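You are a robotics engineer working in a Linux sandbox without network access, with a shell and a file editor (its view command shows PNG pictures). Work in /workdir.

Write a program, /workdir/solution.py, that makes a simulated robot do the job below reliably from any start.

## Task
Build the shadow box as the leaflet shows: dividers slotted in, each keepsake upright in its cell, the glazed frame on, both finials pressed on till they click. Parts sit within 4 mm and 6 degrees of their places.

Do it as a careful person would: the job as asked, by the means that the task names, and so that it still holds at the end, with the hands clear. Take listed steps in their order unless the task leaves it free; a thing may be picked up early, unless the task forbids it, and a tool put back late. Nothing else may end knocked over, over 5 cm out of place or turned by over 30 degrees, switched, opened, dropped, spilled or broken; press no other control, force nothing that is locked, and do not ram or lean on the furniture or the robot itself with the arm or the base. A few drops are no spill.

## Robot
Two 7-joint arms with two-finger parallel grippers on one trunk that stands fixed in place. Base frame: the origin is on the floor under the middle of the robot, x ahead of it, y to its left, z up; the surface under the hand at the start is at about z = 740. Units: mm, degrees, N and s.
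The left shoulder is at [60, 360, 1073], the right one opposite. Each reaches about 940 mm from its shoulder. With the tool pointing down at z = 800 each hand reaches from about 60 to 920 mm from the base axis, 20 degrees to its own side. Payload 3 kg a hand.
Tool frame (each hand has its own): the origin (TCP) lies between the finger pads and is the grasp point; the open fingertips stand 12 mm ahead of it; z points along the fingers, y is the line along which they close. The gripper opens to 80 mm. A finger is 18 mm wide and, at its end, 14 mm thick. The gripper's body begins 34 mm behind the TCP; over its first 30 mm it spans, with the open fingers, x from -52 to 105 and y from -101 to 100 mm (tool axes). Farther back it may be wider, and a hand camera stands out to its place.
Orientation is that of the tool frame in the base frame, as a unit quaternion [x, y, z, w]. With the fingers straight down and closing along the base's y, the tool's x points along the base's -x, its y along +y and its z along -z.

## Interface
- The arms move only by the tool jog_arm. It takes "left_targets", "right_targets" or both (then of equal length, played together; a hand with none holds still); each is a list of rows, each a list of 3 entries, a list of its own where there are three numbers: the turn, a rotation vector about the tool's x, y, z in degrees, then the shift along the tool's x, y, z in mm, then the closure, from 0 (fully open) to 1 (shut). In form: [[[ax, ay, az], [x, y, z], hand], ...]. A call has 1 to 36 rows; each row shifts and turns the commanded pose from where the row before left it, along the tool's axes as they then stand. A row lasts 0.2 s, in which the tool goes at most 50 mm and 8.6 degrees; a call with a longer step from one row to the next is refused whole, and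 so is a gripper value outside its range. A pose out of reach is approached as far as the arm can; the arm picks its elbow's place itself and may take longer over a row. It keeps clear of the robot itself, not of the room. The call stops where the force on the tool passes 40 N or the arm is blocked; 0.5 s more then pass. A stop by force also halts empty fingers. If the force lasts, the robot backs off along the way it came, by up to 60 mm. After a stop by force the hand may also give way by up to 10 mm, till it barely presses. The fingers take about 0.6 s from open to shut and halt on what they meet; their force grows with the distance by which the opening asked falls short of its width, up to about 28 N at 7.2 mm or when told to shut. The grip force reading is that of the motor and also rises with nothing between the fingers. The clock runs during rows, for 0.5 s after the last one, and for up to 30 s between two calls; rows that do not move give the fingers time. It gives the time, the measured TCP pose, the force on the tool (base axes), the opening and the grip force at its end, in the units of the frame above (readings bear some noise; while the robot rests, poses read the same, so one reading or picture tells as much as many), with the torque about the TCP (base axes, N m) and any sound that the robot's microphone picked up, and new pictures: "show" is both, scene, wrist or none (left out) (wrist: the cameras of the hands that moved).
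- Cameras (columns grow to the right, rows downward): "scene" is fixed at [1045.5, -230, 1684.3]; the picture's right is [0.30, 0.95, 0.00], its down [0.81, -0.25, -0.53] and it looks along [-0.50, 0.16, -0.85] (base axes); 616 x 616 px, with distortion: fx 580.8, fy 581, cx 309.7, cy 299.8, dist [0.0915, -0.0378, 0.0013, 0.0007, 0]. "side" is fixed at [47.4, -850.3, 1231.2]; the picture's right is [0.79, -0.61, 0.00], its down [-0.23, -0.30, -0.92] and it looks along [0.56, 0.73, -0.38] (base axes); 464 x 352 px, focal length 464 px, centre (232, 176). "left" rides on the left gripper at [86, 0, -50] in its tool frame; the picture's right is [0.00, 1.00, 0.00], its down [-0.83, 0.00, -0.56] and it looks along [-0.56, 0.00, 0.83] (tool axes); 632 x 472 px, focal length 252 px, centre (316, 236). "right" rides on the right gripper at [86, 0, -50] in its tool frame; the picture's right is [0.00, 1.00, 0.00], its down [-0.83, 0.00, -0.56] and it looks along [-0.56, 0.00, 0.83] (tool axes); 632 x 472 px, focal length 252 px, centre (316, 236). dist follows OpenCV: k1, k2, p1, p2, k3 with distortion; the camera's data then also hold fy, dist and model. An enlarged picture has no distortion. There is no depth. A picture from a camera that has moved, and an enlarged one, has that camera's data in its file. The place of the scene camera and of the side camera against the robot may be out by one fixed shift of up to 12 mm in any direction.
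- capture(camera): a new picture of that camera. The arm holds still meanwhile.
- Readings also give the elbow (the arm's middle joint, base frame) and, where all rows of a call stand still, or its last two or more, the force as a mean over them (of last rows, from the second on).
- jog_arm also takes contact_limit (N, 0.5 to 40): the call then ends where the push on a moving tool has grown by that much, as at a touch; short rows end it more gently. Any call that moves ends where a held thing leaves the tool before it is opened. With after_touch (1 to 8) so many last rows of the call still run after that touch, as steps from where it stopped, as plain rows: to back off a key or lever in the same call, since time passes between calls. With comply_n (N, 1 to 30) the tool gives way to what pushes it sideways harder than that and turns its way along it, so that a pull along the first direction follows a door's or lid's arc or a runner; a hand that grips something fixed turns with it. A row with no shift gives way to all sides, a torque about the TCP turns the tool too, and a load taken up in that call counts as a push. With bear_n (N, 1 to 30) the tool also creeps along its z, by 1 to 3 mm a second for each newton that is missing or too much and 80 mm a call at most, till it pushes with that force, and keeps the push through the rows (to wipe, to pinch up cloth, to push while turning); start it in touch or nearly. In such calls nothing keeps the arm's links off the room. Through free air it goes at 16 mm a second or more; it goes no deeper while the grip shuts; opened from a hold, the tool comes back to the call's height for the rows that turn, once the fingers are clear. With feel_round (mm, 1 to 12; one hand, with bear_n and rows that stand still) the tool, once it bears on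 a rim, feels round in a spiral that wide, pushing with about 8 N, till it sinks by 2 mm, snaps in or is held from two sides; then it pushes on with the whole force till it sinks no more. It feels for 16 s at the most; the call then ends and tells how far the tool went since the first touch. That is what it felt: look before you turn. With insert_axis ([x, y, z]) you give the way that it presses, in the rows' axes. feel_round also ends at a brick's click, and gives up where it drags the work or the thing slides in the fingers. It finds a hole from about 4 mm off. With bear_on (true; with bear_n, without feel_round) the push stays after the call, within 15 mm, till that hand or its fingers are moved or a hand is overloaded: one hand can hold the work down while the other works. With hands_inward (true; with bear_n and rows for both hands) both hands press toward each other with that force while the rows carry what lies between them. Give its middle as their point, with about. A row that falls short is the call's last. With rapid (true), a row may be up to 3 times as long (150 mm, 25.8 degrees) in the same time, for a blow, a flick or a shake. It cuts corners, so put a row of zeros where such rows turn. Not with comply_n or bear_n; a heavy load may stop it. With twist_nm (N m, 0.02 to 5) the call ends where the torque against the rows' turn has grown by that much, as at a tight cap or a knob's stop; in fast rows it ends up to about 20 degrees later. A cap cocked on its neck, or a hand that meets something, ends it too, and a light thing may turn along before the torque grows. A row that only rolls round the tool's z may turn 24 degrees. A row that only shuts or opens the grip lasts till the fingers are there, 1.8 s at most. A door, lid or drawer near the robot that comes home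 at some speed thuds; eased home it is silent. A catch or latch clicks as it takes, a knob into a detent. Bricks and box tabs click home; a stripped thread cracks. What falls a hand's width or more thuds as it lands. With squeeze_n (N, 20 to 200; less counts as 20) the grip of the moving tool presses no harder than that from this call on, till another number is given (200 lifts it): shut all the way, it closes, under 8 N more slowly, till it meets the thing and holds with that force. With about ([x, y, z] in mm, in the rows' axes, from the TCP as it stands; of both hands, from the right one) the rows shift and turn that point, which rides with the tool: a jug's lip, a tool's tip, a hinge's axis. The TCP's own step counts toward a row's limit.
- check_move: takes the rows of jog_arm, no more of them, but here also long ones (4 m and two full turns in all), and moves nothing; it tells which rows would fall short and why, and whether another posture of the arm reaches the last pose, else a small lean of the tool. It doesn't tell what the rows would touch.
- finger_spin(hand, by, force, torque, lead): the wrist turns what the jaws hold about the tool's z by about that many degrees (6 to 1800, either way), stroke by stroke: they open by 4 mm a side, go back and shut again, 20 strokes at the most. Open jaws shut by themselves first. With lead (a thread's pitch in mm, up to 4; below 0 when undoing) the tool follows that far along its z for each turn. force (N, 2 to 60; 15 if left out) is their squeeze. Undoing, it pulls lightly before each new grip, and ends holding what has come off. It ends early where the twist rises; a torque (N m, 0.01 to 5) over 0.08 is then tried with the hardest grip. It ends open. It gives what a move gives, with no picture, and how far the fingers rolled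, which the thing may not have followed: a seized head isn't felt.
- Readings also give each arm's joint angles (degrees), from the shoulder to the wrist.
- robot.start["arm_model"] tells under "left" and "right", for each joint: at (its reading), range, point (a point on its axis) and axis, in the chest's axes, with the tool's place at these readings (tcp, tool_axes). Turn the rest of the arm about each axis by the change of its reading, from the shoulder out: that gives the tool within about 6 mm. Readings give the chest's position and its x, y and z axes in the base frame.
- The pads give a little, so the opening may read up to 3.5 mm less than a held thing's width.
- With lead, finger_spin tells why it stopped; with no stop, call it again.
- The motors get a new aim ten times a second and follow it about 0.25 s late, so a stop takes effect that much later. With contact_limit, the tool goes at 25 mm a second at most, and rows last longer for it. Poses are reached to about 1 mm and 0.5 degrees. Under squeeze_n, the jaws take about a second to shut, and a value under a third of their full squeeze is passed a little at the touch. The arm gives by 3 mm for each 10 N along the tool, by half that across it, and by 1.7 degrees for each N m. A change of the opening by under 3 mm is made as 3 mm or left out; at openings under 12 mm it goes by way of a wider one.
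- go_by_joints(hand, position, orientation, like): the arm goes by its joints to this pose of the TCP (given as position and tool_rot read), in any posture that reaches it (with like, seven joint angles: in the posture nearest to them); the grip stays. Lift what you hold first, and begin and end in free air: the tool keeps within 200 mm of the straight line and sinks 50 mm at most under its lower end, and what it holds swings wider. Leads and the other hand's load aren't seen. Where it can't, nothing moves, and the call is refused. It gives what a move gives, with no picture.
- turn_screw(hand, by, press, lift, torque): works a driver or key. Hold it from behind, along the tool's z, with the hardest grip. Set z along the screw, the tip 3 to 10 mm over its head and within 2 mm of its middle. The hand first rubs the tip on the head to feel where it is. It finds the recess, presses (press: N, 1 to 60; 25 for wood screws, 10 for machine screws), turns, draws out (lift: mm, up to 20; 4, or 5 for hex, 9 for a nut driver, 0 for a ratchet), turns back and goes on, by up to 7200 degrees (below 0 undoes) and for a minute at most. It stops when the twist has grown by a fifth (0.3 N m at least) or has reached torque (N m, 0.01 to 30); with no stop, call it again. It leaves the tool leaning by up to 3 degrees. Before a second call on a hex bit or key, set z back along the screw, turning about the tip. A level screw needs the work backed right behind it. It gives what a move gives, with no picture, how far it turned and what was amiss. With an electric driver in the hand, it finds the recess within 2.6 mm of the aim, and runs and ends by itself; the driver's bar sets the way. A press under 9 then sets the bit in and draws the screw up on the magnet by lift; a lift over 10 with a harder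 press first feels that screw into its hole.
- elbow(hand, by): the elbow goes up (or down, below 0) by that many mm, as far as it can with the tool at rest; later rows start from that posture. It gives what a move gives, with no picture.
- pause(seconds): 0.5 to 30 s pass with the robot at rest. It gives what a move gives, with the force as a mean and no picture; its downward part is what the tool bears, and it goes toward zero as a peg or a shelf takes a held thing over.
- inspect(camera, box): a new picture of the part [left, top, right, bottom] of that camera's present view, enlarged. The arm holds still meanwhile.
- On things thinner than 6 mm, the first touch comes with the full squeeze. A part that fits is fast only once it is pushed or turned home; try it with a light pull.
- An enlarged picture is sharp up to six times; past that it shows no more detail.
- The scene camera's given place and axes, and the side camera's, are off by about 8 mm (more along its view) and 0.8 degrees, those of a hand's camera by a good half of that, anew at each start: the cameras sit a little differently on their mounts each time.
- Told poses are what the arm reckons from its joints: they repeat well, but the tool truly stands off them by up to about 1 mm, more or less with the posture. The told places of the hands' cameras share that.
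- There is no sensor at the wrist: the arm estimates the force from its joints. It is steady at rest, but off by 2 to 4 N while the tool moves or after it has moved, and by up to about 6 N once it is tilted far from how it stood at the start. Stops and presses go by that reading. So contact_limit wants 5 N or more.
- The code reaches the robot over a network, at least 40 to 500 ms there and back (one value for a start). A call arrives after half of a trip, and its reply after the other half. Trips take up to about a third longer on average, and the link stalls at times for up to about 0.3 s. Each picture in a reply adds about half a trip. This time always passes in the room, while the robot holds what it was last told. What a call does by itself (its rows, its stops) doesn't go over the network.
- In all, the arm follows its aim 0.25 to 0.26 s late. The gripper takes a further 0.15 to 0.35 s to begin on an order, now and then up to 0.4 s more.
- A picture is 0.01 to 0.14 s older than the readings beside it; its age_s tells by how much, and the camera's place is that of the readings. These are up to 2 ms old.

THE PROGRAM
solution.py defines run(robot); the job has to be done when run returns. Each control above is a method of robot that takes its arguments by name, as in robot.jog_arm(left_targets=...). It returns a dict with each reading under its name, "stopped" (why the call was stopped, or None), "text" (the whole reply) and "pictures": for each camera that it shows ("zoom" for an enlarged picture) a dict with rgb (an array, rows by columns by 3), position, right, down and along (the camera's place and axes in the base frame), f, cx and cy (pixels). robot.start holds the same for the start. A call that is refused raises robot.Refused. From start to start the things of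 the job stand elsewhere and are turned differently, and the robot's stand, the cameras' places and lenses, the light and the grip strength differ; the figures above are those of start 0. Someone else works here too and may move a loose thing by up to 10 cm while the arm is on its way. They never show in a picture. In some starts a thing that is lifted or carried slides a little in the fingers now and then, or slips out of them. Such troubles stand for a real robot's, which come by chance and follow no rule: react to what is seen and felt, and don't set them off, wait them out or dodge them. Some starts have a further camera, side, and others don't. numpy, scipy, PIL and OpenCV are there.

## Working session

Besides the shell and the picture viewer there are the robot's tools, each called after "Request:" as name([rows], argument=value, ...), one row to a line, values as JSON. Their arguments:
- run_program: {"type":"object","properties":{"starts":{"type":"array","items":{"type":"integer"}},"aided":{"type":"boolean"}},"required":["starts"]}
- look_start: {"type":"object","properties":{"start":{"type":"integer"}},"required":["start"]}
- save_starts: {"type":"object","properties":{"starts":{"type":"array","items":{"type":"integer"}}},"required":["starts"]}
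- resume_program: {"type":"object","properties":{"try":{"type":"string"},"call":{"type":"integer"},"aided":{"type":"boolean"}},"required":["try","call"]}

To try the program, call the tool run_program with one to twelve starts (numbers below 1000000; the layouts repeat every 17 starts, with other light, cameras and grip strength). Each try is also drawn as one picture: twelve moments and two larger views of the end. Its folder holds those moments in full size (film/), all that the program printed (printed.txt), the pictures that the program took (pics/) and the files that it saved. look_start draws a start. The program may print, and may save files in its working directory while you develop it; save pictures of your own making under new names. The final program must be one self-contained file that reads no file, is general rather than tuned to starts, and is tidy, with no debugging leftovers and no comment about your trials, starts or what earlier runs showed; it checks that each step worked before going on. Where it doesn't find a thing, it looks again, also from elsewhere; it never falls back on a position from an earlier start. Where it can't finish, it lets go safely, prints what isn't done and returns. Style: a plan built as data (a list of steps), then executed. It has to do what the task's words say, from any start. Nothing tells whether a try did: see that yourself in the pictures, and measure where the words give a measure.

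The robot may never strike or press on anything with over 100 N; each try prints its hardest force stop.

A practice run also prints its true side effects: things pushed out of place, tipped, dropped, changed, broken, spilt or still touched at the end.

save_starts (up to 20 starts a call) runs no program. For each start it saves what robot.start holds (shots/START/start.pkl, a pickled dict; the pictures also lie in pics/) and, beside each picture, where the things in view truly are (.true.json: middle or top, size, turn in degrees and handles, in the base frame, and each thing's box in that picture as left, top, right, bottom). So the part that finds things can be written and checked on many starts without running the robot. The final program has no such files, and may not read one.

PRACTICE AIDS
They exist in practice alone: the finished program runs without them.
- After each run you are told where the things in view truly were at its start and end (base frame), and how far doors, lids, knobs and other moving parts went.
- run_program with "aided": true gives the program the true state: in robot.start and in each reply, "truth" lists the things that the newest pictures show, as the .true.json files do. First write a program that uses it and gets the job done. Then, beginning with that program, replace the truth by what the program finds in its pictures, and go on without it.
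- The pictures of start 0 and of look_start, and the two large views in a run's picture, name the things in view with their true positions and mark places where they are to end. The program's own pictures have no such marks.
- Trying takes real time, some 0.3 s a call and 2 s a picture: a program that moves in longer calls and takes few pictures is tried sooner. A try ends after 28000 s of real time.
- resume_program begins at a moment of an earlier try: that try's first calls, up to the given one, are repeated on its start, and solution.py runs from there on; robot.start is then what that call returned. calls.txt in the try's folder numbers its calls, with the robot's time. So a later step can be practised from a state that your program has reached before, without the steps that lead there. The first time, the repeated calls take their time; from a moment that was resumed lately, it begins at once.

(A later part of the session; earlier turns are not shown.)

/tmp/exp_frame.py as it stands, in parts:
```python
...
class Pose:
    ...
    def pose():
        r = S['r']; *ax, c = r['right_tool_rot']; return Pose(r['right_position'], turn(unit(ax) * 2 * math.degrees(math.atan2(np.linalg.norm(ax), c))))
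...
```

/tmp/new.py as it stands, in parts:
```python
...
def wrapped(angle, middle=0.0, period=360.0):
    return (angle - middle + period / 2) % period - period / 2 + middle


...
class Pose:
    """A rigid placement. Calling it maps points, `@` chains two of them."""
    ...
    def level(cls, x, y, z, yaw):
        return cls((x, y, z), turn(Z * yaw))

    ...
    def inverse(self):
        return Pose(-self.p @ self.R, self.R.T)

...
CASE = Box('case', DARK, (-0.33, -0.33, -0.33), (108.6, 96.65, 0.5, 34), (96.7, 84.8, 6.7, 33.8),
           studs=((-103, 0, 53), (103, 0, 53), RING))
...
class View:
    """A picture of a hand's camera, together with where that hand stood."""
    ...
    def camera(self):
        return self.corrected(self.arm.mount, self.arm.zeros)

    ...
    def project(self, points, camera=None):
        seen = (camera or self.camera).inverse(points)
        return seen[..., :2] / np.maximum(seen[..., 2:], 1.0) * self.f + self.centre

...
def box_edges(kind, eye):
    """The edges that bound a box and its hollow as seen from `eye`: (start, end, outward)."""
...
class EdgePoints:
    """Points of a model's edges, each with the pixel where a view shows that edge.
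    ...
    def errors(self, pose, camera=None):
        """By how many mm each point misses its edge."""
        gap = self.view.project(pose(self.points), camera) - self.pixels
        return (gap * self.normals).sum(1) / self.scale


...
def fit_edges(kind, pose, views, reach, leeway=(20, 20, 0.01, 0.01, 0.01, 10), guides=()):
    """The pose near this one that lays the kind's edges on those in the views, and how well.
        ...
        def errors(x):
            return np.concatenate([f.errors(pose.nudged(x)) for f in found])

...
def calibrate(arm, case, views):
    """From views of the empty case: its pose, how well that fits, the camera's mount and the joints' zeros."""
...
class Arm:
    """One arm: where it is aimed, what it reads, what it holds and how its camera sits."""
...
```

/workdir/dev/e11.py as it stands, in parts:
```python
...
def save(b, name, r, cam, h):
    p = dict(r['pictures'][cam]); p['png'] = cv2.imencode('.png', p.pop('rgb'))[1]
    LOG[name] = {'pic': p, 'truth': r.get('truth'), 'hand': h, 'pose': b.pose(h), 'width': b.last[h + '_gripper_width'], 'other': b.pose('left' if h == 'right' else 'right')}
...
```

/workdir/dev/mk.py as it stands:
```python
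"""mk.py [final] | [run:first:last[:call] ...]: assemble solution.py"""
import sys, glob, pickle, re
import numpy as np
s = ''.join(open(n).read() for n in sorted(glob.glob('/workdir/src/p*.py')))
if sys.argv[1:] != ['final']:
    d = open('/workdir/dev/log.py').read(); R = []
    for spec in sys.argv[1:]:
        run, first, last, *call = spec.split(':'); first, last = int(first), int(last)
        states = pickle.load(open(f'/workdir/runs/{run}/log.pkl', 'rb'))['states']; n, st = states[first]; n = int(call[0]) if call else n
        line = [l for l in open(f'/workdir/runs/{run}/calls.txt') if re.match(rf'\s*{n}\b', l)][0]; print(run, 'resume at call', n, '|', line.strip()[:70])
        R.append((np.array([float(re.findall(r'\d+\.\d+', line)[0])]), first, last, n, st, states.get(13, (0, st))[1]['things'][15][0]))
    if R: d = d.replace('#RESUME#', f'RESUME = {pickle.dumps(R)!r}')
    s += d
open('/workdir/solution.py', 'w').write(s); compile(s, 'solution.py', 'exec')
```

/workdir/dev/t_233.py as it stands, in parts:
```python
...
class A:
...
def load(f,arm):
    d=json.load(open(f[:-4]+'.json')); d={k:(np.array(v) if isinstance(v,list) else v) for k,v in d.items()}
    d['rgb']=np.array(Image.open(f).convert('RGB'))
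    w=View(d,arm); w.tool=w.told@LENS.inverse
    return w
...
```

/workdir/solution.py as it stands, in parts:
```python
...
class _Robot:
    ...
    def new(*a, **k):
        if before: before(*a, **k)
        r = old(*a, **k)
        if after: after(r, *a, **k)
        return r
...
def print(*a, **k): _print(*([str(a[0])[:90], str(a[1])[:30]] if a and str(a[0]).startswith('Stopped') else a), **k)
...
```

```bash
cd /workdir; sed -n 1,125p runs/073_start233/log.txt | cut -c1-250
```

```text
[12]     edges case [4, 6, 10, 12] shift [ 2.2 -8.4  0. ] -3.03 tilt 0.0 q 0.26 ERR [-18.3  -3.4   0.5] true tilt 0 yaw -90.0
[22]   calibrate right [489.2  -0.3 747.8] yaw 89.9 tilt 0.0 q 0.69 [-1.   0.8 -7.8] [-0.04, -0.01, 0.02, 0.1, 0.13, 0.61, -0.05]
[22]   calibrate right [496.7  11.9 747.9] yaw 179.7 tilt 0.0 q 0.24 [ -6.2   6.3 -23.3] [-0.0, -0.26, -0.03, -0.17, -0.15, -0.01, 0.02]
[35]   calibrate left [490.2   0.8 748. ] yaw 89.4 tilt 0.0 q 0.93 [-5.6  1.3 12.9] [0.1, -0.01, 0.08, -0.03, 0.07, 0.0, 0.06]
[35]   calibrate left [490.8  16.1 748.1] yaw 179.6 tilt 0.0 q 0.36 [ 2.5 -1.7  5.2] [-0.07, -0.06, -0.02, -0.08, 0.06, -0.08, -0.01]
[35]     edges mat [4, 6, 10, 12] shift [ 5.5 -4.3 -0. ] -0.10 tilt 0.0 q 0.38 
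[64]   assign glazed frame True [ 508.5 -273.6  748. ] yaw 90.0 tilt 0.0
[64]   assign long divider True [528.5 268.4 753. ] yaw 90.0 tilt 0.0
[64]   assign long divider True [494.5 268.4 753. ] yaw 90.0 tilt 0.0
[64]   assign short divider True [594.5 268.4 753. ] yaw 90.0 tilt 0.0
[64]   assign short divider True [562.5 268.4 753. ] yaw 90.0 tilt 0.0
[64]   assign ink bottle True [508.5 424.4 740. ] yaw 0.0 tilt 0.0
[64]   assign watch face True [310.5 122.4 748. ] yaw 0.0 tilt 0.0
[64]   assign cotton reel True [286.5  46.4 748. ] yaw 0.0 tilt 0.0
[64]   assign thimble True [318.5 264.4 748. ] yaw 0.0 tilt 0.0
[64]   assign rose True [308.5 -95.6 748. ] yaw 0.0 tilt 0.0
[64]   assign toadstool True [374.5 396.4 748. ] yaw 0.0 tilt 0.0
[64]   assign nest True [570.5 402.4 748. ] yaw 0.0 tilt 0.0
[64]   assign china knob True [410.5 182.4 748. ] yaw 0.0 tilt 0.0
[64]   assign cog True [358.5 314.4 748. ] yaw 0.0 tilt 0.0
[64]   assign finial True [ 368.5 -341.6  748. ] yaw 0.0 tilt 0.0
[64]   assign finial True [354.5   0.4 748. ] yaw 0.0 tilt 0.0
[64] STEP 0 slot in the long divider at (0, 29)
[69]     edges long divider [67, 69] shift [ 0.2  1.9 -0. ] -0.67 tilt 0.0 q 0.60 ERR [0.7 0.3 0.5] true tilt 0 yaw -90.0
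[69]     edges long divider [67, 69] shift [ 0.2  1.9 -0. ] -0.67 tilt 0.0 q 0.60 ERR [0.7 0.3 0.5] true tilt 0 yaw -90.0
[69]     edges long divider [67, 69] shift [ 0.1  2.1 -0.8] -0.66 tilt 0.5 q 0.73 ERR [ 0.6  0.4 -0.3] true tilt 0 yaw -90.0
[69]     edges long divider [67, 69] shift [-0.   0.2 -0.8] 0.01 tilt 0.5 q 0.74 ERR [ 0.6  0.4 -0.3] true tilt 0 yaw -90.0
[69]   examined long divider [528.7 270.3 753. ] yaw 89.3 tilt 0.0 ERR [0.7 0.3 0.5] true tilt 0 yaw -90.0
[69]   misplacement [270.   1.]
[75]     edges case [73, 75] shift [ 0.1 -0.3  0. ] 0.33 tilt 0.0 q 0.58 ERR [0.8 0.4 0.5] true tilt 0 yaw -90.0
[75]     edges case [73, 75] shift [ 0.1 -0.3  0. ] 0.33 tilt 0.0 q 0.58 ERR [0.8 0.4 0.5] true tilt 0 yaw -90.0
[75]   transfer left cost 3.6 open 18.5 drop 0 grip [ 0.  0. 25.] pick [528.7 270.3 778. ] [  0.    0.   -0.  -90.7] put [519.2   0.5 779. ] [  0.   -0.    0.  -90.6]
[81]     align [-0.3  0.2  0.2] [0.0, 0.16, 0.0, -0.31] aim [0. 0. 0.]
[82]     edges long divider [82] shift [ 0.8  0.1 -0. ] 0.13 tilt 0.0 q 0.53 ERR [1.4 0.4 0.5] true tilt 0 yaw -90.0
[83]       jog left {'contact_limit': 7} [529.2, 270.4, 778.3] F [0.1, -1.2, 1.2] w 18.8 []
[85]   picked w 3.5 short [-0.2  0.   0.4]
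[87]     edges case [87] shift [ 0.6 -1.  -0.2] -0.28 tilt 0.0 q 0.80 ERR [ 1.5 -0.6  0.3] true tilt 0 yaw -90.0
[92]     align [-0.2  0.1  0.1] [0.41, 0.24, -0.0, 0.13] aim [0. 0. 0.]
[93]       jog left {'contact_limit': 12} [519.5, 0.7, 807.0] F [-0.7, -0.8, -0.3] w 3.5 []
[94]       jog left {'contact_limit': 12} [518.8, 0.8, 804.3] F [0.9, -0.6, -0.7] w 3.5 []
[95]       jog left {'contact_limit': 7} [518.9, 0.4, 779.4] F [-0.6, -0.4, 1.8] w 3.5 ["stopped in row 9 (left hand): TOUCH row's line, as far along as the tool got"]
[102]     edges case [100, 102] shift [ 0.4  0.5 -0. ] -0.16 tilt 0.0 q 0.40 ERR [1.2 0.8 0.5] true tilt 0 yaw -90.0
[102]     edges case [100, 102] shift [ 0.4  0.5 -0. ] -0.16 tilt 0.0 q 0.40 ERR [1.2 0.8 0.5] true tilt 0 yaw -90.0
[102]   examined case [490.7   0.9 748. ] yaw -90.5 tilt 0.0 ERR [1.2 0.8 0.5] true tilt 0 yaw -90.0
[107]     edges long divider [105, 107] shift [ 0.8 -0.9 -0. ] -0.49 tilt 0.0 q 0.39 ERR [ 0.6 -0.6  0.5] true tilt 0 yaw -90.0
[107]     edges long divider [105, 107] shift [ 0.8 -0.9 -0. ] -0.49 tilt 0.0 q 0.39 ERR [ 0.6 -0.6  0.5] true tilt 0 yaw -90.0
[107]     edges long divider [105, 107] shift [-0.1 -1.8 -3.4] -1.20 tilt 2.4 q 0.63 ERR [-0.3 -2.1 -2.9] true tilt 0 yaw -90.0
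[107]     edges long divider [105, 107] shift [-0.9 -0.9 -3.4] -0.71 tilt 2.4 q 0.62 ERR [-0.3 -2.1 -2.9] true tilt 0 yaw -90.0
[107]     divider long divider [105, 107] shift [ 0.8 -0.5 -0.1] [519.7  -0.3 753.9] yaw -90.8 tilt 0.0 like [1.5 1.8] ERR [ 0.7 -0.3  0.4] true tilt 0 yaw -90.0
[107]     edges long divider [105, 107] shift [-0.1  1.4 -0. ] -0.29 tilt 0.0 q 0.59 ERR [0.6 1.1 0.5] true tilt 0 yaw -90.0
[107]     edges long divider [105, 107] shift [-0.1 -0.4 -0. ] -0.16 tilt 0.0 q 0.39 ERR [ 0.6 -0.6  0.5] true tilt 0 yaw -90.0
[107]     edges long divider [105, 107] shift [-0.5 -0.6 -1.8] -1.03 tilt 2.8 q 0.53 ERR [ 0.1 -1.5 -1.4] true tilt 0 yaw -90.0
[107]     edges long divider [105, 107] shift [-0.5 -1.2 -1.9] -0.38 tilt 1.6 q 0.49 ERR [ 0.1 -0.5 -1.4] true tilt 0 yaw -90.0
[107]   examined long divider [519.6   1.1 754. ] yaw -91.1 tilt 0.0 ERR [0.6 1.1 0.5] true tilt 0 yaw -90.0
[107]   misplacement [1.4 0. ]
[107] STEP 1 slot in the long divider at (0, -29)
[113]     edges long divider [111, 113] shift [ 1.1  2.9 -0. ] -2.41 tilt 0.0 q 0.60 ERR [0.6 0.3 0.5] true tilt 0 yaw -92.0
[113]     edges long divider [111, 113] shift [ 1.1  2.9 -0. ] -2.41 tilt 0.0 q 0.60 ERR [0.6 0.3 0.5] true tilt 0 yaw -92.0
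[113]     edges long divider [111, 113] shift [ 1.   3.2 -1. ] -2.40 tilt 0.6 q 0.71 ERR [ 0.5  0.4 -0.5] true tilt 0 yaw -92.0
[113]     edges long divider [111, 113] shift [-0.   0.3 -1. ] 0.00 tilt 0.6 q 0.70 ERR [ 0.5  0.4 -0.5] true tilt 0 yaw -92.0
[113]   examined long divider [495.6 271.3 753. ] yaw 87.6 tilt 0.0 ERR [0.6 0.3 0.5] true tilt 0 yaw -92.0
[113]   misplacement [272.7   1. ]
[119]     edges case [117, 119] shift [-0.   0.3  0. ] -0.17 tilt 0.0 q 0.61 ERR [1.2 1.1 0.5] true tilt 0 yaw -90.0
[119]     edges case [117, 119] shift [-0.   0.3  0. ] -0.17 tilt 0.0 q 0.61 ERR [1.2 1.1 0.5] true tilt 0 yaw -90.0
[119]   transfer left cost 6.7 open 18.5 drop 0 grip [ 0.  0. 25.] pick [495.6 271.3 778. ] [ -0.    0.    0.  -92.4] put [461.7   1.2 779. ] [ -0.    0.    0.  -90.5]
[124]     align [ 0.  -0.  -0.2] [0.08, -0.24, 0.0, -0.19] aim [0. 0. 0.]
[125]     edges long divider [125] shift [ 1.1  0.1 -0. ] 0.13 tilt 0.0 q 0.53 ERR [1.7 0.4 0.5] true tilt 0 yaw -92.0
[126]       jog left {'contact_limit': 7} [495.7, 271.3, 778.3] F [-0.9, 0.2, 1.2] w 18.8 []
[128]   picked w 3.5 short [0.  0.  0.4]
[130]     edges case [130] shift [-0.   0.1 -0.7] -0.03 tilt 0.0 q 0.87 ERR [ 1.2  1.1 -0.2] true tilt 0 yaw -90.0
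[135]     align [ 0.6 -0.1 -0. ] [-0.4, 0.08, 0.0, 0.14] aim [0. 0. 0.]
[136]       jog left {'contact_limit': 12} [461.8, 1.0, 806.7] F [0.5, -0.9, 0.3] w 3.5 []
[137]       jog left {'contact_limit': 12} [461.9, 1.1, 803.5] F [-0.9, -0.9, 0.0] w 3.5 []
[138]       jog left {'contact_limit': 7} [461.3, 1.5, 779.2] F [1.2, -0.4, 2.8] w 3.5 ["stopped in row 9 (left hand): TOUCH row's line, as far along as the tool got"]
[145]     edges case [143, 145] shift [ 0.5 -0.1 -0. ] 0.12 tilt 0.0 q 0.36 ERR [ 0.8 -0.   0.5] true tilt 0 yaw -90.0
[145]     edges case [143, 145] shift [ 0.5 -0.1 -0. ] 0.12 tilt 0.0 q 0.36 ERR [ 0.8 -0.   0.5] true tilt 0 yaw -90.0
[150]   assign case True [470.5   6.4 748. ] yaw -180.0 tilt 0.0
[155]     edges case [153, 155] shift [ 8.3  6.9 -0. ] 359.50 tilt 0.0 q 0.52 ERR [-21.3   2.8   0.5] true tilt 0 yaw -90.0
[155]     edges case [153, 155] shift [ 8.3  6.9 -0. ] 359.50 tilt 0.0 q 0.52 ERR [-21.3   2.8   0.5] true tilt 0 yaw -90.0
[155]   examined case [478.8  13.3 748. ] yaw 179.5 tilt 0.0 ERR [-21.3   2.8   0.5] true tilt 0 yaw -90.0
[160]     edges long divider [158, 160] shift [ 1.1  0.1 -0. ] -0.35 tilt 0.0 q 0.45 ERR [0.4 0.5 0.5] true tilt 0 yaw -90.0
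[160]     edges long divider [158, 160] shift [ 1.1  0.1 -0. ] -0.34 tilt 0.0 q 0.45 ERR [0.4 0.5 0.5] true tilt 0 yaw -90.0
[160]     edges long divider [158, 160] shift [ 2.2 -1.9 -2.9] 0.66 tilt 2.3 q 0.54 ERR [ 1.5 -2.1 -2.6] true tilt 0 yaw -90.0
[160]     edges long divider [158, 160] shift [-0.8 -2.  -3. ] -0.74 tilt 2.7 q 0.68 ERR [-0.5 -2.1 -2.5] true tilt 0 yaw -90.0
[160]   examined long divider [462.4   1.5 754. ] yaw -91.0 tilt 0.0 ERR [0.4 0.5 0.5] true tilt 0 yaw -90.0
[160]   misplacement [164.2   0. ]
[166]     edges case [164, 166] shift [ 0.  -0.9  0. ] -0.22 tilt 0.0 q 0.35 ERR [-21.4   1.9   0.5] true tilt 0 yaw -90.0
[166]     edges case [164, 166] shift [ 0.  -0.9  0. ] -0.22 tilt 0.0 q 0.35 ERR [-21.3   1.9   0.5] true tilt 0 yaw -90.0
[166]   transfer left cost 2.7 open 18.5 drop 0 grip [ 0.  0. 25.] pick [462.4   1.5 779. ] [ -0.   0.   0. -91.] put [479.   42.3 779. ] [ 0.   0.  -0.  -0.5]
[169]     align [-0.1  0.4  0. ] [0.0, 0.32, -0.0, 0.1] aim [0. 0. 0.]
[170]     edges long divider [170] shift [ 1.3  0.2 -0. ] 0.09 tilt 0.0 q 0.63 ERR [1.7 0.7 0.5] true tilt 0 yaw -90.0
[171]       jog left {'contact_limit': 7} [462.2, 2.0, 779.7] F [-0.5, -0.4, 0.2] w 18.8 []
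[173]   picked w 3.5 short [-0.4  0.  -0.4]
[175]     edges case [175] shift [0.  0.8 0.1] -0.19 tilt 0.0 q 0.41 ERR [-21.3   3.6   0.6] true tilt 0 yaw -90.0
[180]     align [-0.2 -0.1 -0.6] [-0.0, -0.23, 0.0, 0.27] aim [0. 0. 0.]
[181]       jog left {'contact_limit': 12} [478.1, 41.9, 806.4] F [0.7, -0.2, 2.7] w 3.5 []
[182]       jog left {'contact_limit': 12} [479.1, 42.1, 806.1] F [-0.2, 0.7, 2.6] w 3.5 ["stopped in row 20 (left hand): TOUCH row's line, as far along as the tool got"]
[183]       jog left {'contact_limit': 7} [479.1, 42.2, 806.1] F [-0.6, 0.2, -0.3] w 3.5 ["stopped in row 2 (left hand): TOUCH row's line, as far along as the tool got"]
[184]       jog left {'contact_limit': 12} [477.7, 41.0, 805.9] F [1.1, 0.6, 1.9] w 3.5 []
[185]       jog left {'contact_limit': 12} [478.4, 41.6, 805.6] F [-1.6, -1.5, 8.7] w 3.5 []
[186]       jog left {'contact_limit': 7} [478.3, 41.6, 805.7] F [-0.6, -0.9, -0.4] w 3.5 ["stopped in row 2 (left hand): TOUCH row's line, as far along as the tool got"]
[187]       jog left {'contact_limit': 12} [478.9, 42.3, 805.7] F [-1.1, -0.2, 3.4] w 3.5 []
[188]       jog left {'contact_limit': 12} [478.0, 42.5, 805.4] F [-2.6, 0.4, 4.4] w 3.5 ["stopped in row 7 (left hand): TOUCH row's line, as far along as the tool got"]
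[189]       jog left {'contact_limit': 7} [478.2, 43.0, 805.4] F [-1.6, -0.2, 0.2] w 3.5 ["stopped in row 2 (left hand): TOUCH row's line, as far along as the tool got"]
[189]   SETBACK the long divider would not go down
[195]     align [ 0.4  0.9 -0.3] [-0.0, -0.0, 0.0, 0.24] aim [0. 0. 0.]
[196]       jog left {'contact_limit': 12} [463.1, 2.8, 806.0] F [0.4, 0.4, 0.5] w 3.5 []
[197]       jog left {'contact_limit': 12} [462.6, 2.3, 803.3] F [0.4, -0.4, 1.4] w 3.5 []
[198]       jog left {'contact_limit': 7} [463.0, 2.3, 777.2] F [-0.3, -0.7, 2.0] w 3.5 []
[207]     edges case [205, 207] shift [ 1.2 -0.6  0. ] -0.57 tilt 0.0 q 0.36 ERR [-21.2   2.2   0.5] true tilt 0 yaw -91.0
[207]     edges case [205, 207] shift [ 1.3 -0.6  0. ] -0.57 tilt 0.0 q 0.35 ERR [-21.2   2.2   0.5] true tilt 0 yaw -91.0
[212]   assign case True [470.5   8.4 748. ] yaw 180.0 tilt 0.0
[217]     edges case [215, 217] shift [ 9.3  4.9 -0. ] -0.91 tilt 0.0 q 0.43 ERR [-21.3   2.8   0.5] true tilt 0 yaw -91.0
[217]     edges case [215, 217] shift [ 9.3  4.9 -0. ] -0.91 tilt 0.0 q 0.43 ERR [-21.3   2.8   0.5] true tilt 0 yaw -91.0
[217]   examined case [479.8  13.3 748. ] yaw 179.1 tilt 0.0 ERR [-21.3   2.8   0.5] true tilt 0 yaw -91.0
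[224]     divider long divider [220, 222, 224] shift [ 0.4 -0.4  0.7] [463.4   1.5 753.3] yaw -91.0 tilt 0.3 like [2.1 0.5 2.4] ERR [ 0.3 -0.5 -0.2] true tilt 0 yaw -91.0
[224]     edges long divider [220, 222, 224] shift [0.3 2.4 0. ] 0.05 tilt 0.0 q 0.49 ERR [0.7 1.9 0.5] true tilt 0 yaw -91.0
[224]     edges long divider [220, 222, 224] shift [0.3 2.4 0. ] 0.04 tilt 0.0 q 0.49 ERR [0.7 1.9 0.5] true tilt 0 yaw -91.0
[224]     edges long divider [220, 222, 224] shift [ 0.2  0.5 -1. ] 0.20 tilt 0.8 q 0.67 ERR [ 0.5 -0.2 -1.1] true tilt 0 yaw -91.0
[224]     edges long divider [220, 222, 224] shift [-0.1 -1.9 -1.7] 0.14 tilt 0.7 q 0.68 ERR [ 0.5 -0.1 -1.2] true tilt 0 yaw -91.0
[224]   examined long divider [463.7   3.9 754. ] yaw -91.0 tilt 0.0 ERR [0.7 1.9 0.5] true tilt 0 yaw -91.0
[224]   misplacement [162.7   0. ]
[227]       elbow {'hand': 'left', 'by': 250} [171.0, 268.9, 1366.0] [171.0, 268.9, 1366.0] ['left hand out of reach, approached as far as the arm can: row 1']
[231]     edges case [229, 231] shift [ 0.3 -0.5  0. ] -0.16 tilt 0.0 q 0.35 ERR [-21.1   2.3   0.5] true tilt 0 yaw -91.0
[231]     edges case [229, 231] shift [ 0.3 -0.5  0. ] -0.16 tilt 0.0 q 0.35 ERR [-21.1   2.3   0.5] true tilt 0 yaw -91.0
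```

View /workdir/runs/073_start233/film.png

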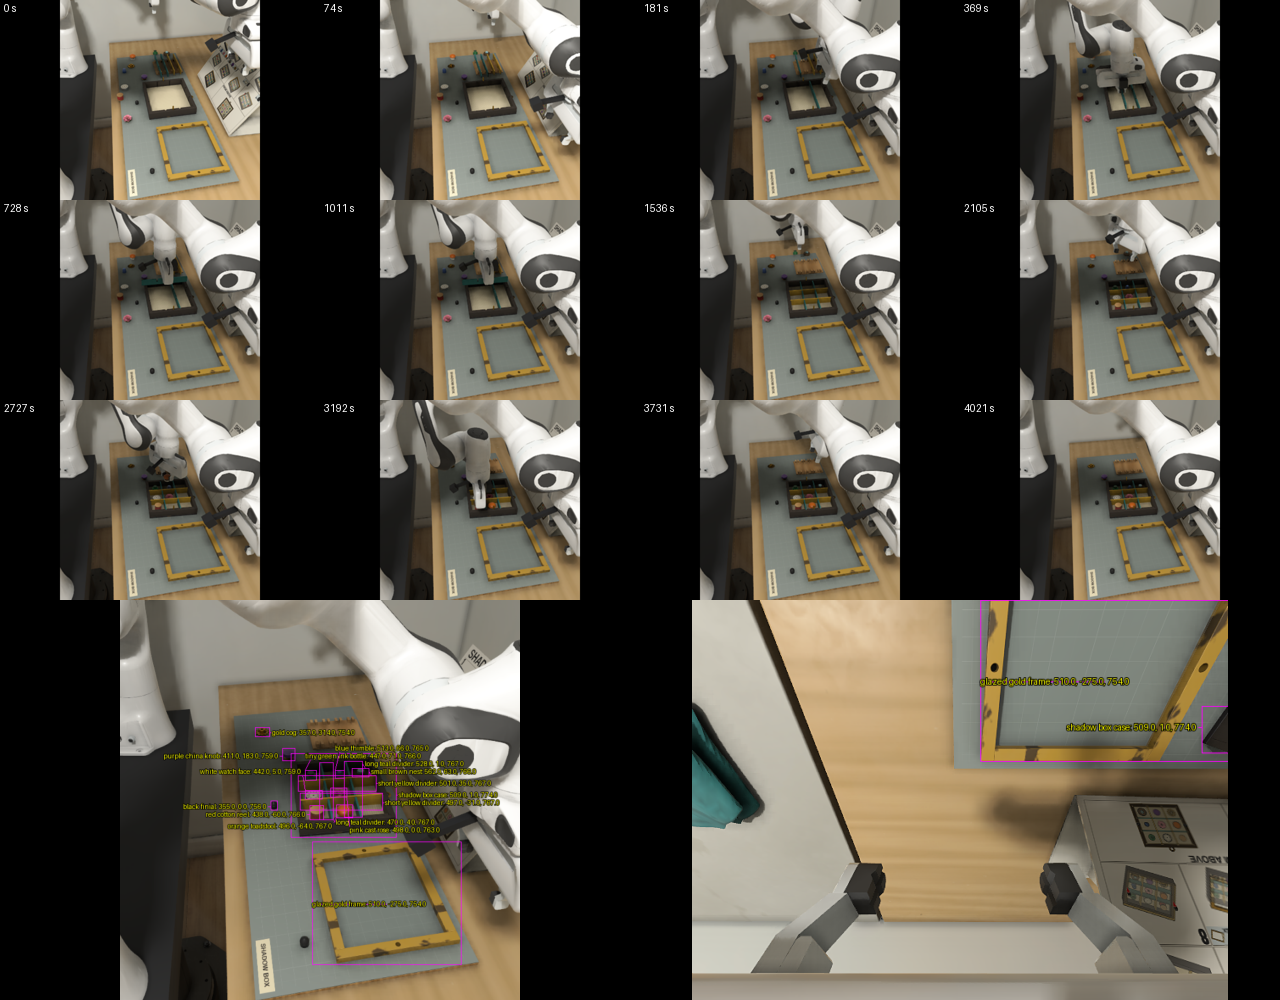

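```bash
cd /workdir; python dev/mk.py final; cp solution.py /tmp/new.py; cp final_063.py solution.py
cat > dev/lv.py <<'E'
"""load logged views"""
import sys, glob, pickle, os
ARGS=sys.argv[1:]
sys.argv=[sys.argv[0],'x','/tmp/new.py']
sys.path.insert(0,'/workdir/dev')
from t_233 import *
from multiprocessing import Pool
np.set_printoptions(suppress=True,precision=2,linewidth=220)
st=pickle.load(open('/workdir/shots/233/start.pkl','rb'))
A.joint_axes=Arm.joint_axes
class Run:
    def __init__(s,name,recal=True):
        s.D=D=pickle.load(open(f'/workdir/runs/{name}/log.pkl','rb')); s.recs={r['n']:r for r in D['views'] if r['n']>0}
        s.arms={h:A(h) for h in ('left','right')}
        for h,a in s.arms.items():
            e=D['end']['arms'][h]; a.model=st['arm_model'][h]; a.mount=Pose(*e[:2]); a.white_balance=e[2]; a.zeros=e[3] if len(e)>3 else np.zeros(7)
            if len(e)==3 and recal:
                own=[s.view(r['n']) for r in [r for r in s.recs.values() if r['hand']==h and r['pic']['f']>260][:5]]
                _,q,a.mount,a.zeros=calibrate(a,Pose(*D['states'][0][1]['things'][0][0]),own)
    def view(s,n):
        rec=s.recs[n]; arm=s.arms[rec['hand']]
        p=dict(rec['pic']); p['rgb']=cv2.imdecode(p['png'],1)
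        arm.measured=Pose(*rec['tool']); arm.opening=rec['opening']
        arm.joints=[j for j in s.D['joints'] if j[0]<=rec['n']][-1][2+(arm.name=='right')][3]
        v=View(p,arm); v.load=rec['load']; v.n=n; v.truth=rec['truth']
        return v
def overlay(views,kind,pose,name,span=1.2):
    ims=[]
    for w in views:
        im=cv2.resize(w.raw,None,fx=1.5,fy=1.5).clip(0,255).astype(np.uint8).copy()
        f=EdgePoints(w,kind,pose,span); e=f.errors(pose)
        for a,b,_ in box_edges(kind,pose.inverse(w.camera.p)):
            pa,pb=(w.project(pose(np.array([a,b])))+0.5)*1.5-0.5
            cv2.line(im,tuple((pa*16).astype(int)),tuple((pb*16).astype(int)),(0,200,255),1,cv2.LINE_AA,4)
        for p,er in zip(f.pixels,e):
            cv2.circle(im,tuple((((p+0.5)*1.5-0.5)*16).astype(int)),24,(0,255,0) if abs(er)<0.6 else (255,0,0),-1,cv2.LINE_AA,4)
        ims.append(im)
    Image.fromarray(np.hstack(ims)).save(name)
E
cat > /tmp/a.py <<'E'
import sys; sys.path.insert(0,'/workdir/dev')
from lv import *
r=Run('073_start233')
vs=[r.view(n) for n in (143,145)]
p,q=fit_edges(CASE,Pose.level(490.7,1,748,-90.5),vs,9); print(p.p,q)
overlay(vs,CASE,p,'/tmp/o.png')
for v in vs:
    a,qq=fit_edges(CASE,p,[v],3); print(v.n,v.arm.joints,(a.p-p.p),a.yaw-p.yaw,qq)
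    a,qq=fit_edges(CASE,p,[v],3,(20,20,5,1,1,10)); print('   ',(a.p-p.p),a.tilt,qq)
E
python /tmp/a.py; cat runs/0[4-7]*/log.txt | grep "edges case \[[0-9]*, [0-9]*\] " | grep -o " q [0-9.]*" | awk '{printf "%.1f\n",int($2*10)/10}' | sort | uniq -c
```

```text
[491.28   0.9  748.  ] 0.34791666666666665
143 [28.8, 31.0, 13.9, 95.5, 2.8, 65.5, 40.1] [-1.2   0.08  0.  ] -0.08910518464023198 0.6125
    [-1.43  0.88  0.63] 0.3036163323313007 0.8375
145 [28.8, 31.0, 13.9, 95.5, 2.8, 65.5, 40.1] [ 0.32 -0.68 -0.  ] -0.23454524694167844 0.6
    [ 0.33  0.21 -0.58] 0.32052562939615525 0.8125
     13 0.1
     29 0.2
     89 0.3
    269 0.4
    476 0.5
    876 0.6
   1176 0.7
    673 0.8
     47 0.9
```

View /tmp/o.png

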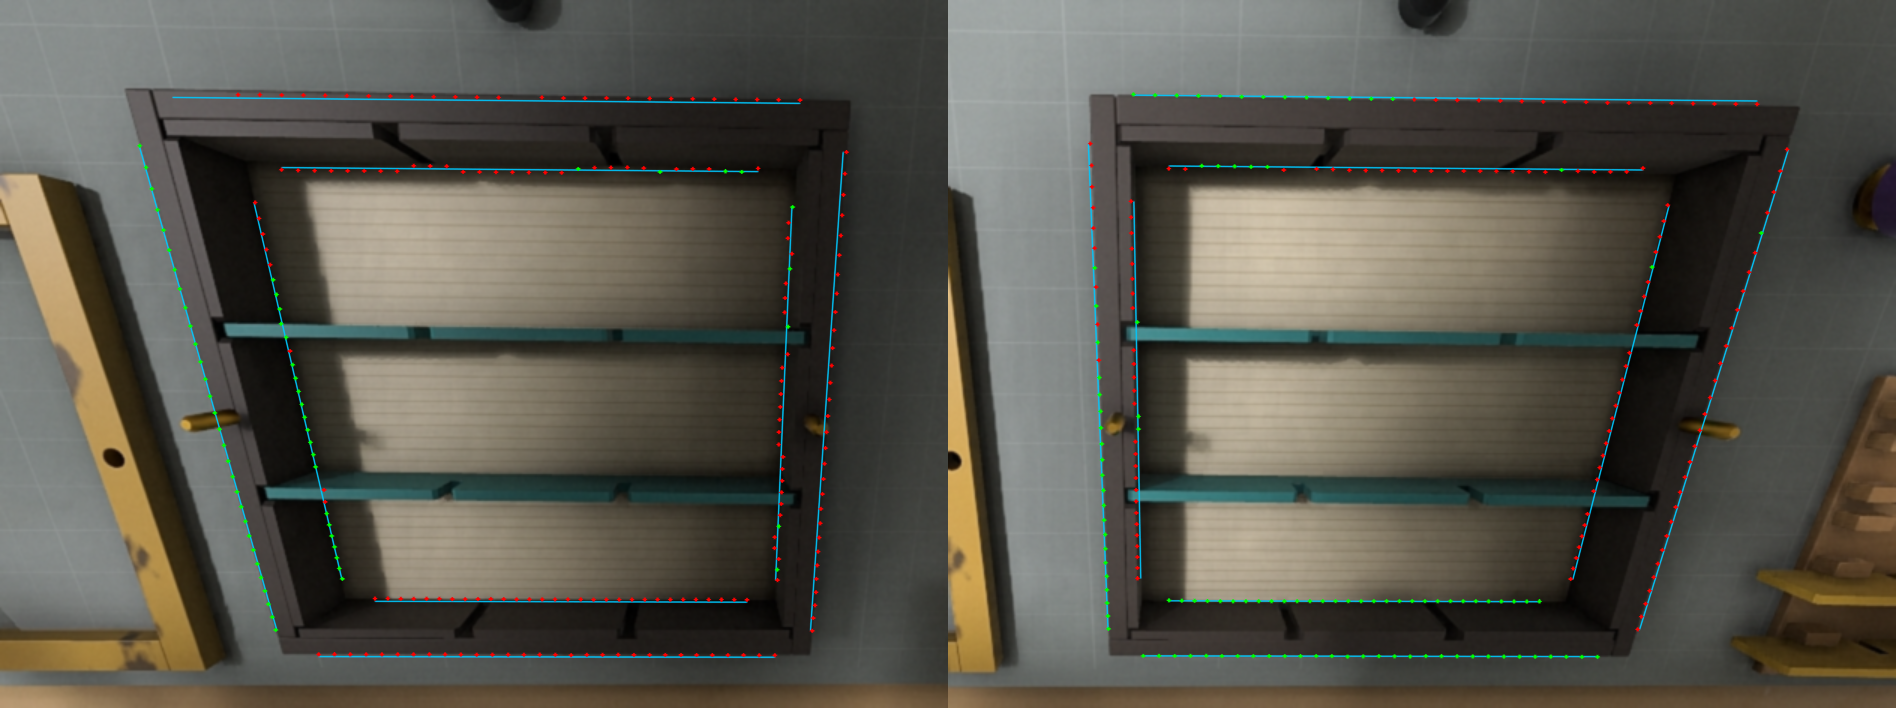

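```bash
cd /workdir; cat > dev/t_acc.py <<'E'
import sys; sys.path.insert(0,'/workdir/dev')
from lv import *
def measures(kind,pose,views):
    out={}
    for span,tol in ((1.2,0.6),(1.8,1.3),(3,1.5),(3,2)):
        found=[EdgePoints(v,kind,pose,span) for v in views]
        e=np.concatenate([f.errors(pose) for f in found]); ok=np.abs(e)<tol
        out[f'{span}/{tol}']=ok.sum()/max(sum(f.visible.sum() for f in found),30)
        if span==3:
            pts=np.vstack([f.points for f in found])[ok]; rel=pts[:,:2]/kind.half
            side=np.abs(rel).argmax(1)*2+(rel[np.arange(len(rel)),np.abs(rel).argmax(1)]>0)
            out[f'{span}/{tol} side']=np.bincount(side,minlength=4).min()/(60*len(views))
    return out
def one(name):
    cv2.setNumThreads(1)
    if not os.path.exists(f'runs/{name}/log.pkl'): return []
    r=Run(name); rng=np.random.default_rng(0); res=[]; seen=set()
    home=Pose(*r.D['states'][0][1]['things'][0][0])
    fs=[]
    for f in r.D['fits']:
        if f['kind']=='case' and len(f['views'])==2 and tuple(f['views']) not in seen: seen.add(tuple(f['views'])); fs.append(f)
    if name=='073_start233': fs=fs[:4]+[f for f in fs if f['views'][0]>620][:16]
    for i,f in enumerate(fs):
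        vs=[r.view(n) for n in f['views']]
        p,q=fit_edges(CASE,Pose(*f['end']),vs,3)
        if abs(wrapped(p.yaw-home.yaw,0,180))>20: continue
        res.append((name,f['views'],'right',measures(CASE,p,vs)))
        if i%3==0:
            for what,g in (('turned',p@Pose.level(*rng.uniform(-15,15,2),0,90)),('shifted',p@Pose(np.eye(3)[rng.integers(2)]*rng.choice([-1,1])*rng.uniform(20,100)))):
                w,q=fit_edges(CASE,g,vs,int(rng.choice([9,36])))
                if what=='turned' or np.linalg.norm(w.p-p.p)>5: res.append((name,f['views'],what,measures(CASE,w,vs)))
    return res
if __name__=='__main__':
    with Pool(2) as p: res=sum(p.map(one,ARGS,1),[])
    pickle.dump(res,open('/tmp/acc.pkl','wb'))
    for k in res[0][3]:
        print(k,*[f"{w} n={len(a)} {np.percentile(a,[0,1,5,50] if w=='right' else [50,95,99,100])}" for w in ('right','turned','shifted') for a in [[x[3][k] for x in res if x[2]==w]]])
    for x in sorted((x for x in res if x[2]=='right'),key=lambda x:x[3]['3/2 side'])[:8]: print(x[:2],np.array(list(x[3].values())))
E
time OMP_NUM_THREADS=1 OPENBLAS_NUM_THREADS=1 timeout 575 python dev/t_acc.py 073_start233 073_start203 $(cd runs; ls -d 065* 062* 049* 043*)
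```

```text
1.2/0.6 right n=1168 [0.35 0.45 0.57 0.74] turned n=405 [0.42 0.54 0.56 0.57] shifted n=292 [0.41 0.56 0.6  0.65]
1.8/1.3 right n=1168 [0.63 0.75 0.81 0.91] turned n=405 [0.56 0.64 0.66 0.72] shifted n=292 [0.58 0.74 0.78 0.79]
3/1.5 right n=1168 [0.46 0.57 0.61 0.7 ] turned n=405 [0.41 0.48 0.51 0.52] shifted n=292 [0.39 0.58 0.62 0.7 ]
3/1.5 side right n=1168 [0.   0.24 0.3  0.5 ] turned n=405 [0.01 0.09 0.17 0.29] shifted n=292 [0.01 0.25 0.39 0.45]
3/2 right n=1168 [0.5  0.59 0.63 0.72] turned n=405 [0.43 0.51 0.53 0.53] shifted n=292 [0.43 0.6  0.64 0.72]
3/2 side right n=1168 [0.   0.3  0.38 0.53] turned n=405 [0.02 0.15 0.22 0.37] shifted n=292 [0.01 0.33 0.47 0.5 ]
('065_start228', [97, 99]) [0.48 0.63 0.46 0.   0.52 0.  ]
('065_start228', [111, 113]) [0.56 0.67 0.5  0.   0.5  0.  ]
('065_start219', [387, 389]) [0.69 0.83 0.59 0.18 0.61 0.21]
('043_start181', [577, 579]) [0.54 0.81 0.63 0.25 0.66 0.25]
('049_start203', [575, 577]) [0.6  0.88 0.57 0.25 0.6  0.26]
('065_start219', [660, 662]) [0.54 0.82 0.61 0.25 0.63 0.26]
('065_start223', [627, 629]) [0.62 0.75 0.55 0.26 0.59 0.27]
('043_start186', [674, 676]) [0.67 0.87 0.56 0.28 0.59 0.28]
real	2m50.261s
user	5m26.906s
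sys	0m4.101s
```

```bash
cd /workdir; ls; ls src dev; wc -l src/*; ls runs | tail -8
```

```text
dev
final_063.py
pics
runs
shots
solution.py
src
start0
truth_all.txt
view
dev:
base.py
cal.pkl
data.py
e1.py
e10.py
e11.py
e2.py
e3.py
e4.py
e5.py
e6.py
e7.py
e8.py
e9.py
elb.py
fitcase.py
h.py
hook199.py
hook_astray.py
hook_exp.py
hook_slide.py
hook_slip.py
kick.py
lg.sh
line.py
log.py
lv.py
m_left.npy
m_right.npy
meas.py
mk.py
mont.py
ov.py
probe_finial.py
pv.py
r.py
slips.py
spy.py
sub.py
t1.py
t2.py
t3.py
t_233.py
t_233b.py
t_233c.py
t_233d.py
t_233e.py
t_acc.py
t_audit.py
t_bear.py
t_bear2.py
t_bear3.py
t_bear4.py
t_case.py
t_col.py
t_drop.py
t_f.py
t_fin.py
t_g.py
t_geo.py
t_joint.py
t_joint2.py
t_joint3.py
t_leaf.py
t_r.py
t_ref.py
t_s.py
t_shape.py
t_unwind.py
t_v.py
td.py
td2.py
tl.py
trial.py
wb.pkl
x1.py
x2.py
x3.py

src:
p0_head.py
p1_geometry.py
p2_things.py
p3_vision.py
p4_round.py
p5_search.py
p6_arm.py
p7_scene.py
p8_looking.py
p9_build.py
   16 src/p0_head.py
   83 src/p1_geometry.py
  256 src/p2_things.py
  193 src/p3_vision.py
  125 src/p4_round.py
   88 src/p5_search.py
  158 src/p6_arm.py
  329 src/p7_scene.py
  365 src/p8_looking.py
  391 src/p9_build.py
 2004 total
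070_start238
070_start239
070_start240
070_start241
070_start242
072_start233
073_start203
073_start233
```

```bash
cd /workdir; cat src/p0*; cat src/p1*
```

```text
"""Build the shadow box: dividers, keepsakes, glazed frame, finials.

The hand cameras are calibrated on the empty case, every part is found by laying a model of
its shape and colour on the pictures, and each step of PLAN is checked before the next begins.
Units: mm, degrees, N.
"""
import contextlib
import itertools
import math
from dataclasses import dataclass

import cv2
import numpy as np
from scipy.ndimage import gaussian_filter, uniform_filter1d
from scipy.optimize import minimize

# ---------------------------------------------------------------- geometry

X, Y, Z = np.eye(3)
SIDES = np.array([-1, 1])
CIRCLE = np.array([(math.cos(a), math.sin(a), 0) for a in np.radians(np.arange(0, 360, 15))])
SPHERE = np.vstack([np.roll(CIRCLE, k, axis=1) for k in range(3)])


def unit(vector):
    return np.asarray(vector, float) / max(np.linalg.norm(vector), 1e-9)


def turn(vector):
    """The rotation matrix of a rotation vector in degrees."""
    return cv2.Rodrigues(np.radians(np.asarray(vector, float)))[0]


def angle_between(a, b):
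    return math.degrees(math.acos(np.clip(unit(a) @ unit(b), -1, 1)))


def heading(vector):
    return math.degrees(math.atan2(vector[1], vector[0]))


def swing(a, b):
    """The rotation vector that takes direction a to direction b by the shortest way."""
    axis = np.cross(a, b)
    return (unit(axis) if np.linalg.norm(axis) > 1e-9 else X) * angle_between(a, b)


def wrapped(angle, middle=0.0, period=360.0):
    return (angle - middle + period / 2) % period - period / 2 + middle


def corners(xs, ys, zs):
    return np.array(list(itertools.product(xs, ys, zs)), float)


class Pose:
    """A rigid placement. Calling it maps points, `@` chains two of them."""

    def __init__(self, p=(0, 0, 0), R=np.eye(3)):
        self.p, self.R = np.array(p, float), R

    @classmethod
    def level(cls, x, y, z, yaw):
        return cls((x, y, z), turn(Z * yaw))

    def __call__(self, points):
        return np.asarray(points, float) @ self.R.T + self.p

    def __matmul__(self, other):
        return Pose(self(other.p), self.R @ other.R)

    @property
    def inverse(self):
        return Pose(-self.p @ self.R, self.R.T)

    @property
    def yaw(self):
        return heading(self.R[:, 0])

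    @property
    def tilt(self):
        return angle_between(self.R[:, 2], Z)

    def shifted(self, shift):
        return Pose(self.p + shift, self.R)

    def at_height(self, z):
        return Pose((*self.p[:2], z), self.R)

    def nudged(self, change):
        """Shifted (first three numbers) and turned (last three) in its own axes."""
        return self @ Pose(change[:3], turn(change[3:]))


def pointing_down(yaw=0.0, lean=0.0):
    """Tool axes with the fingers down; with lean they point ahead, away from the camera's side."""
    return turn(Z * yaw) @ turn(Y * -lean) @ np.diag([-1.0, 1.0, -1.0])
```

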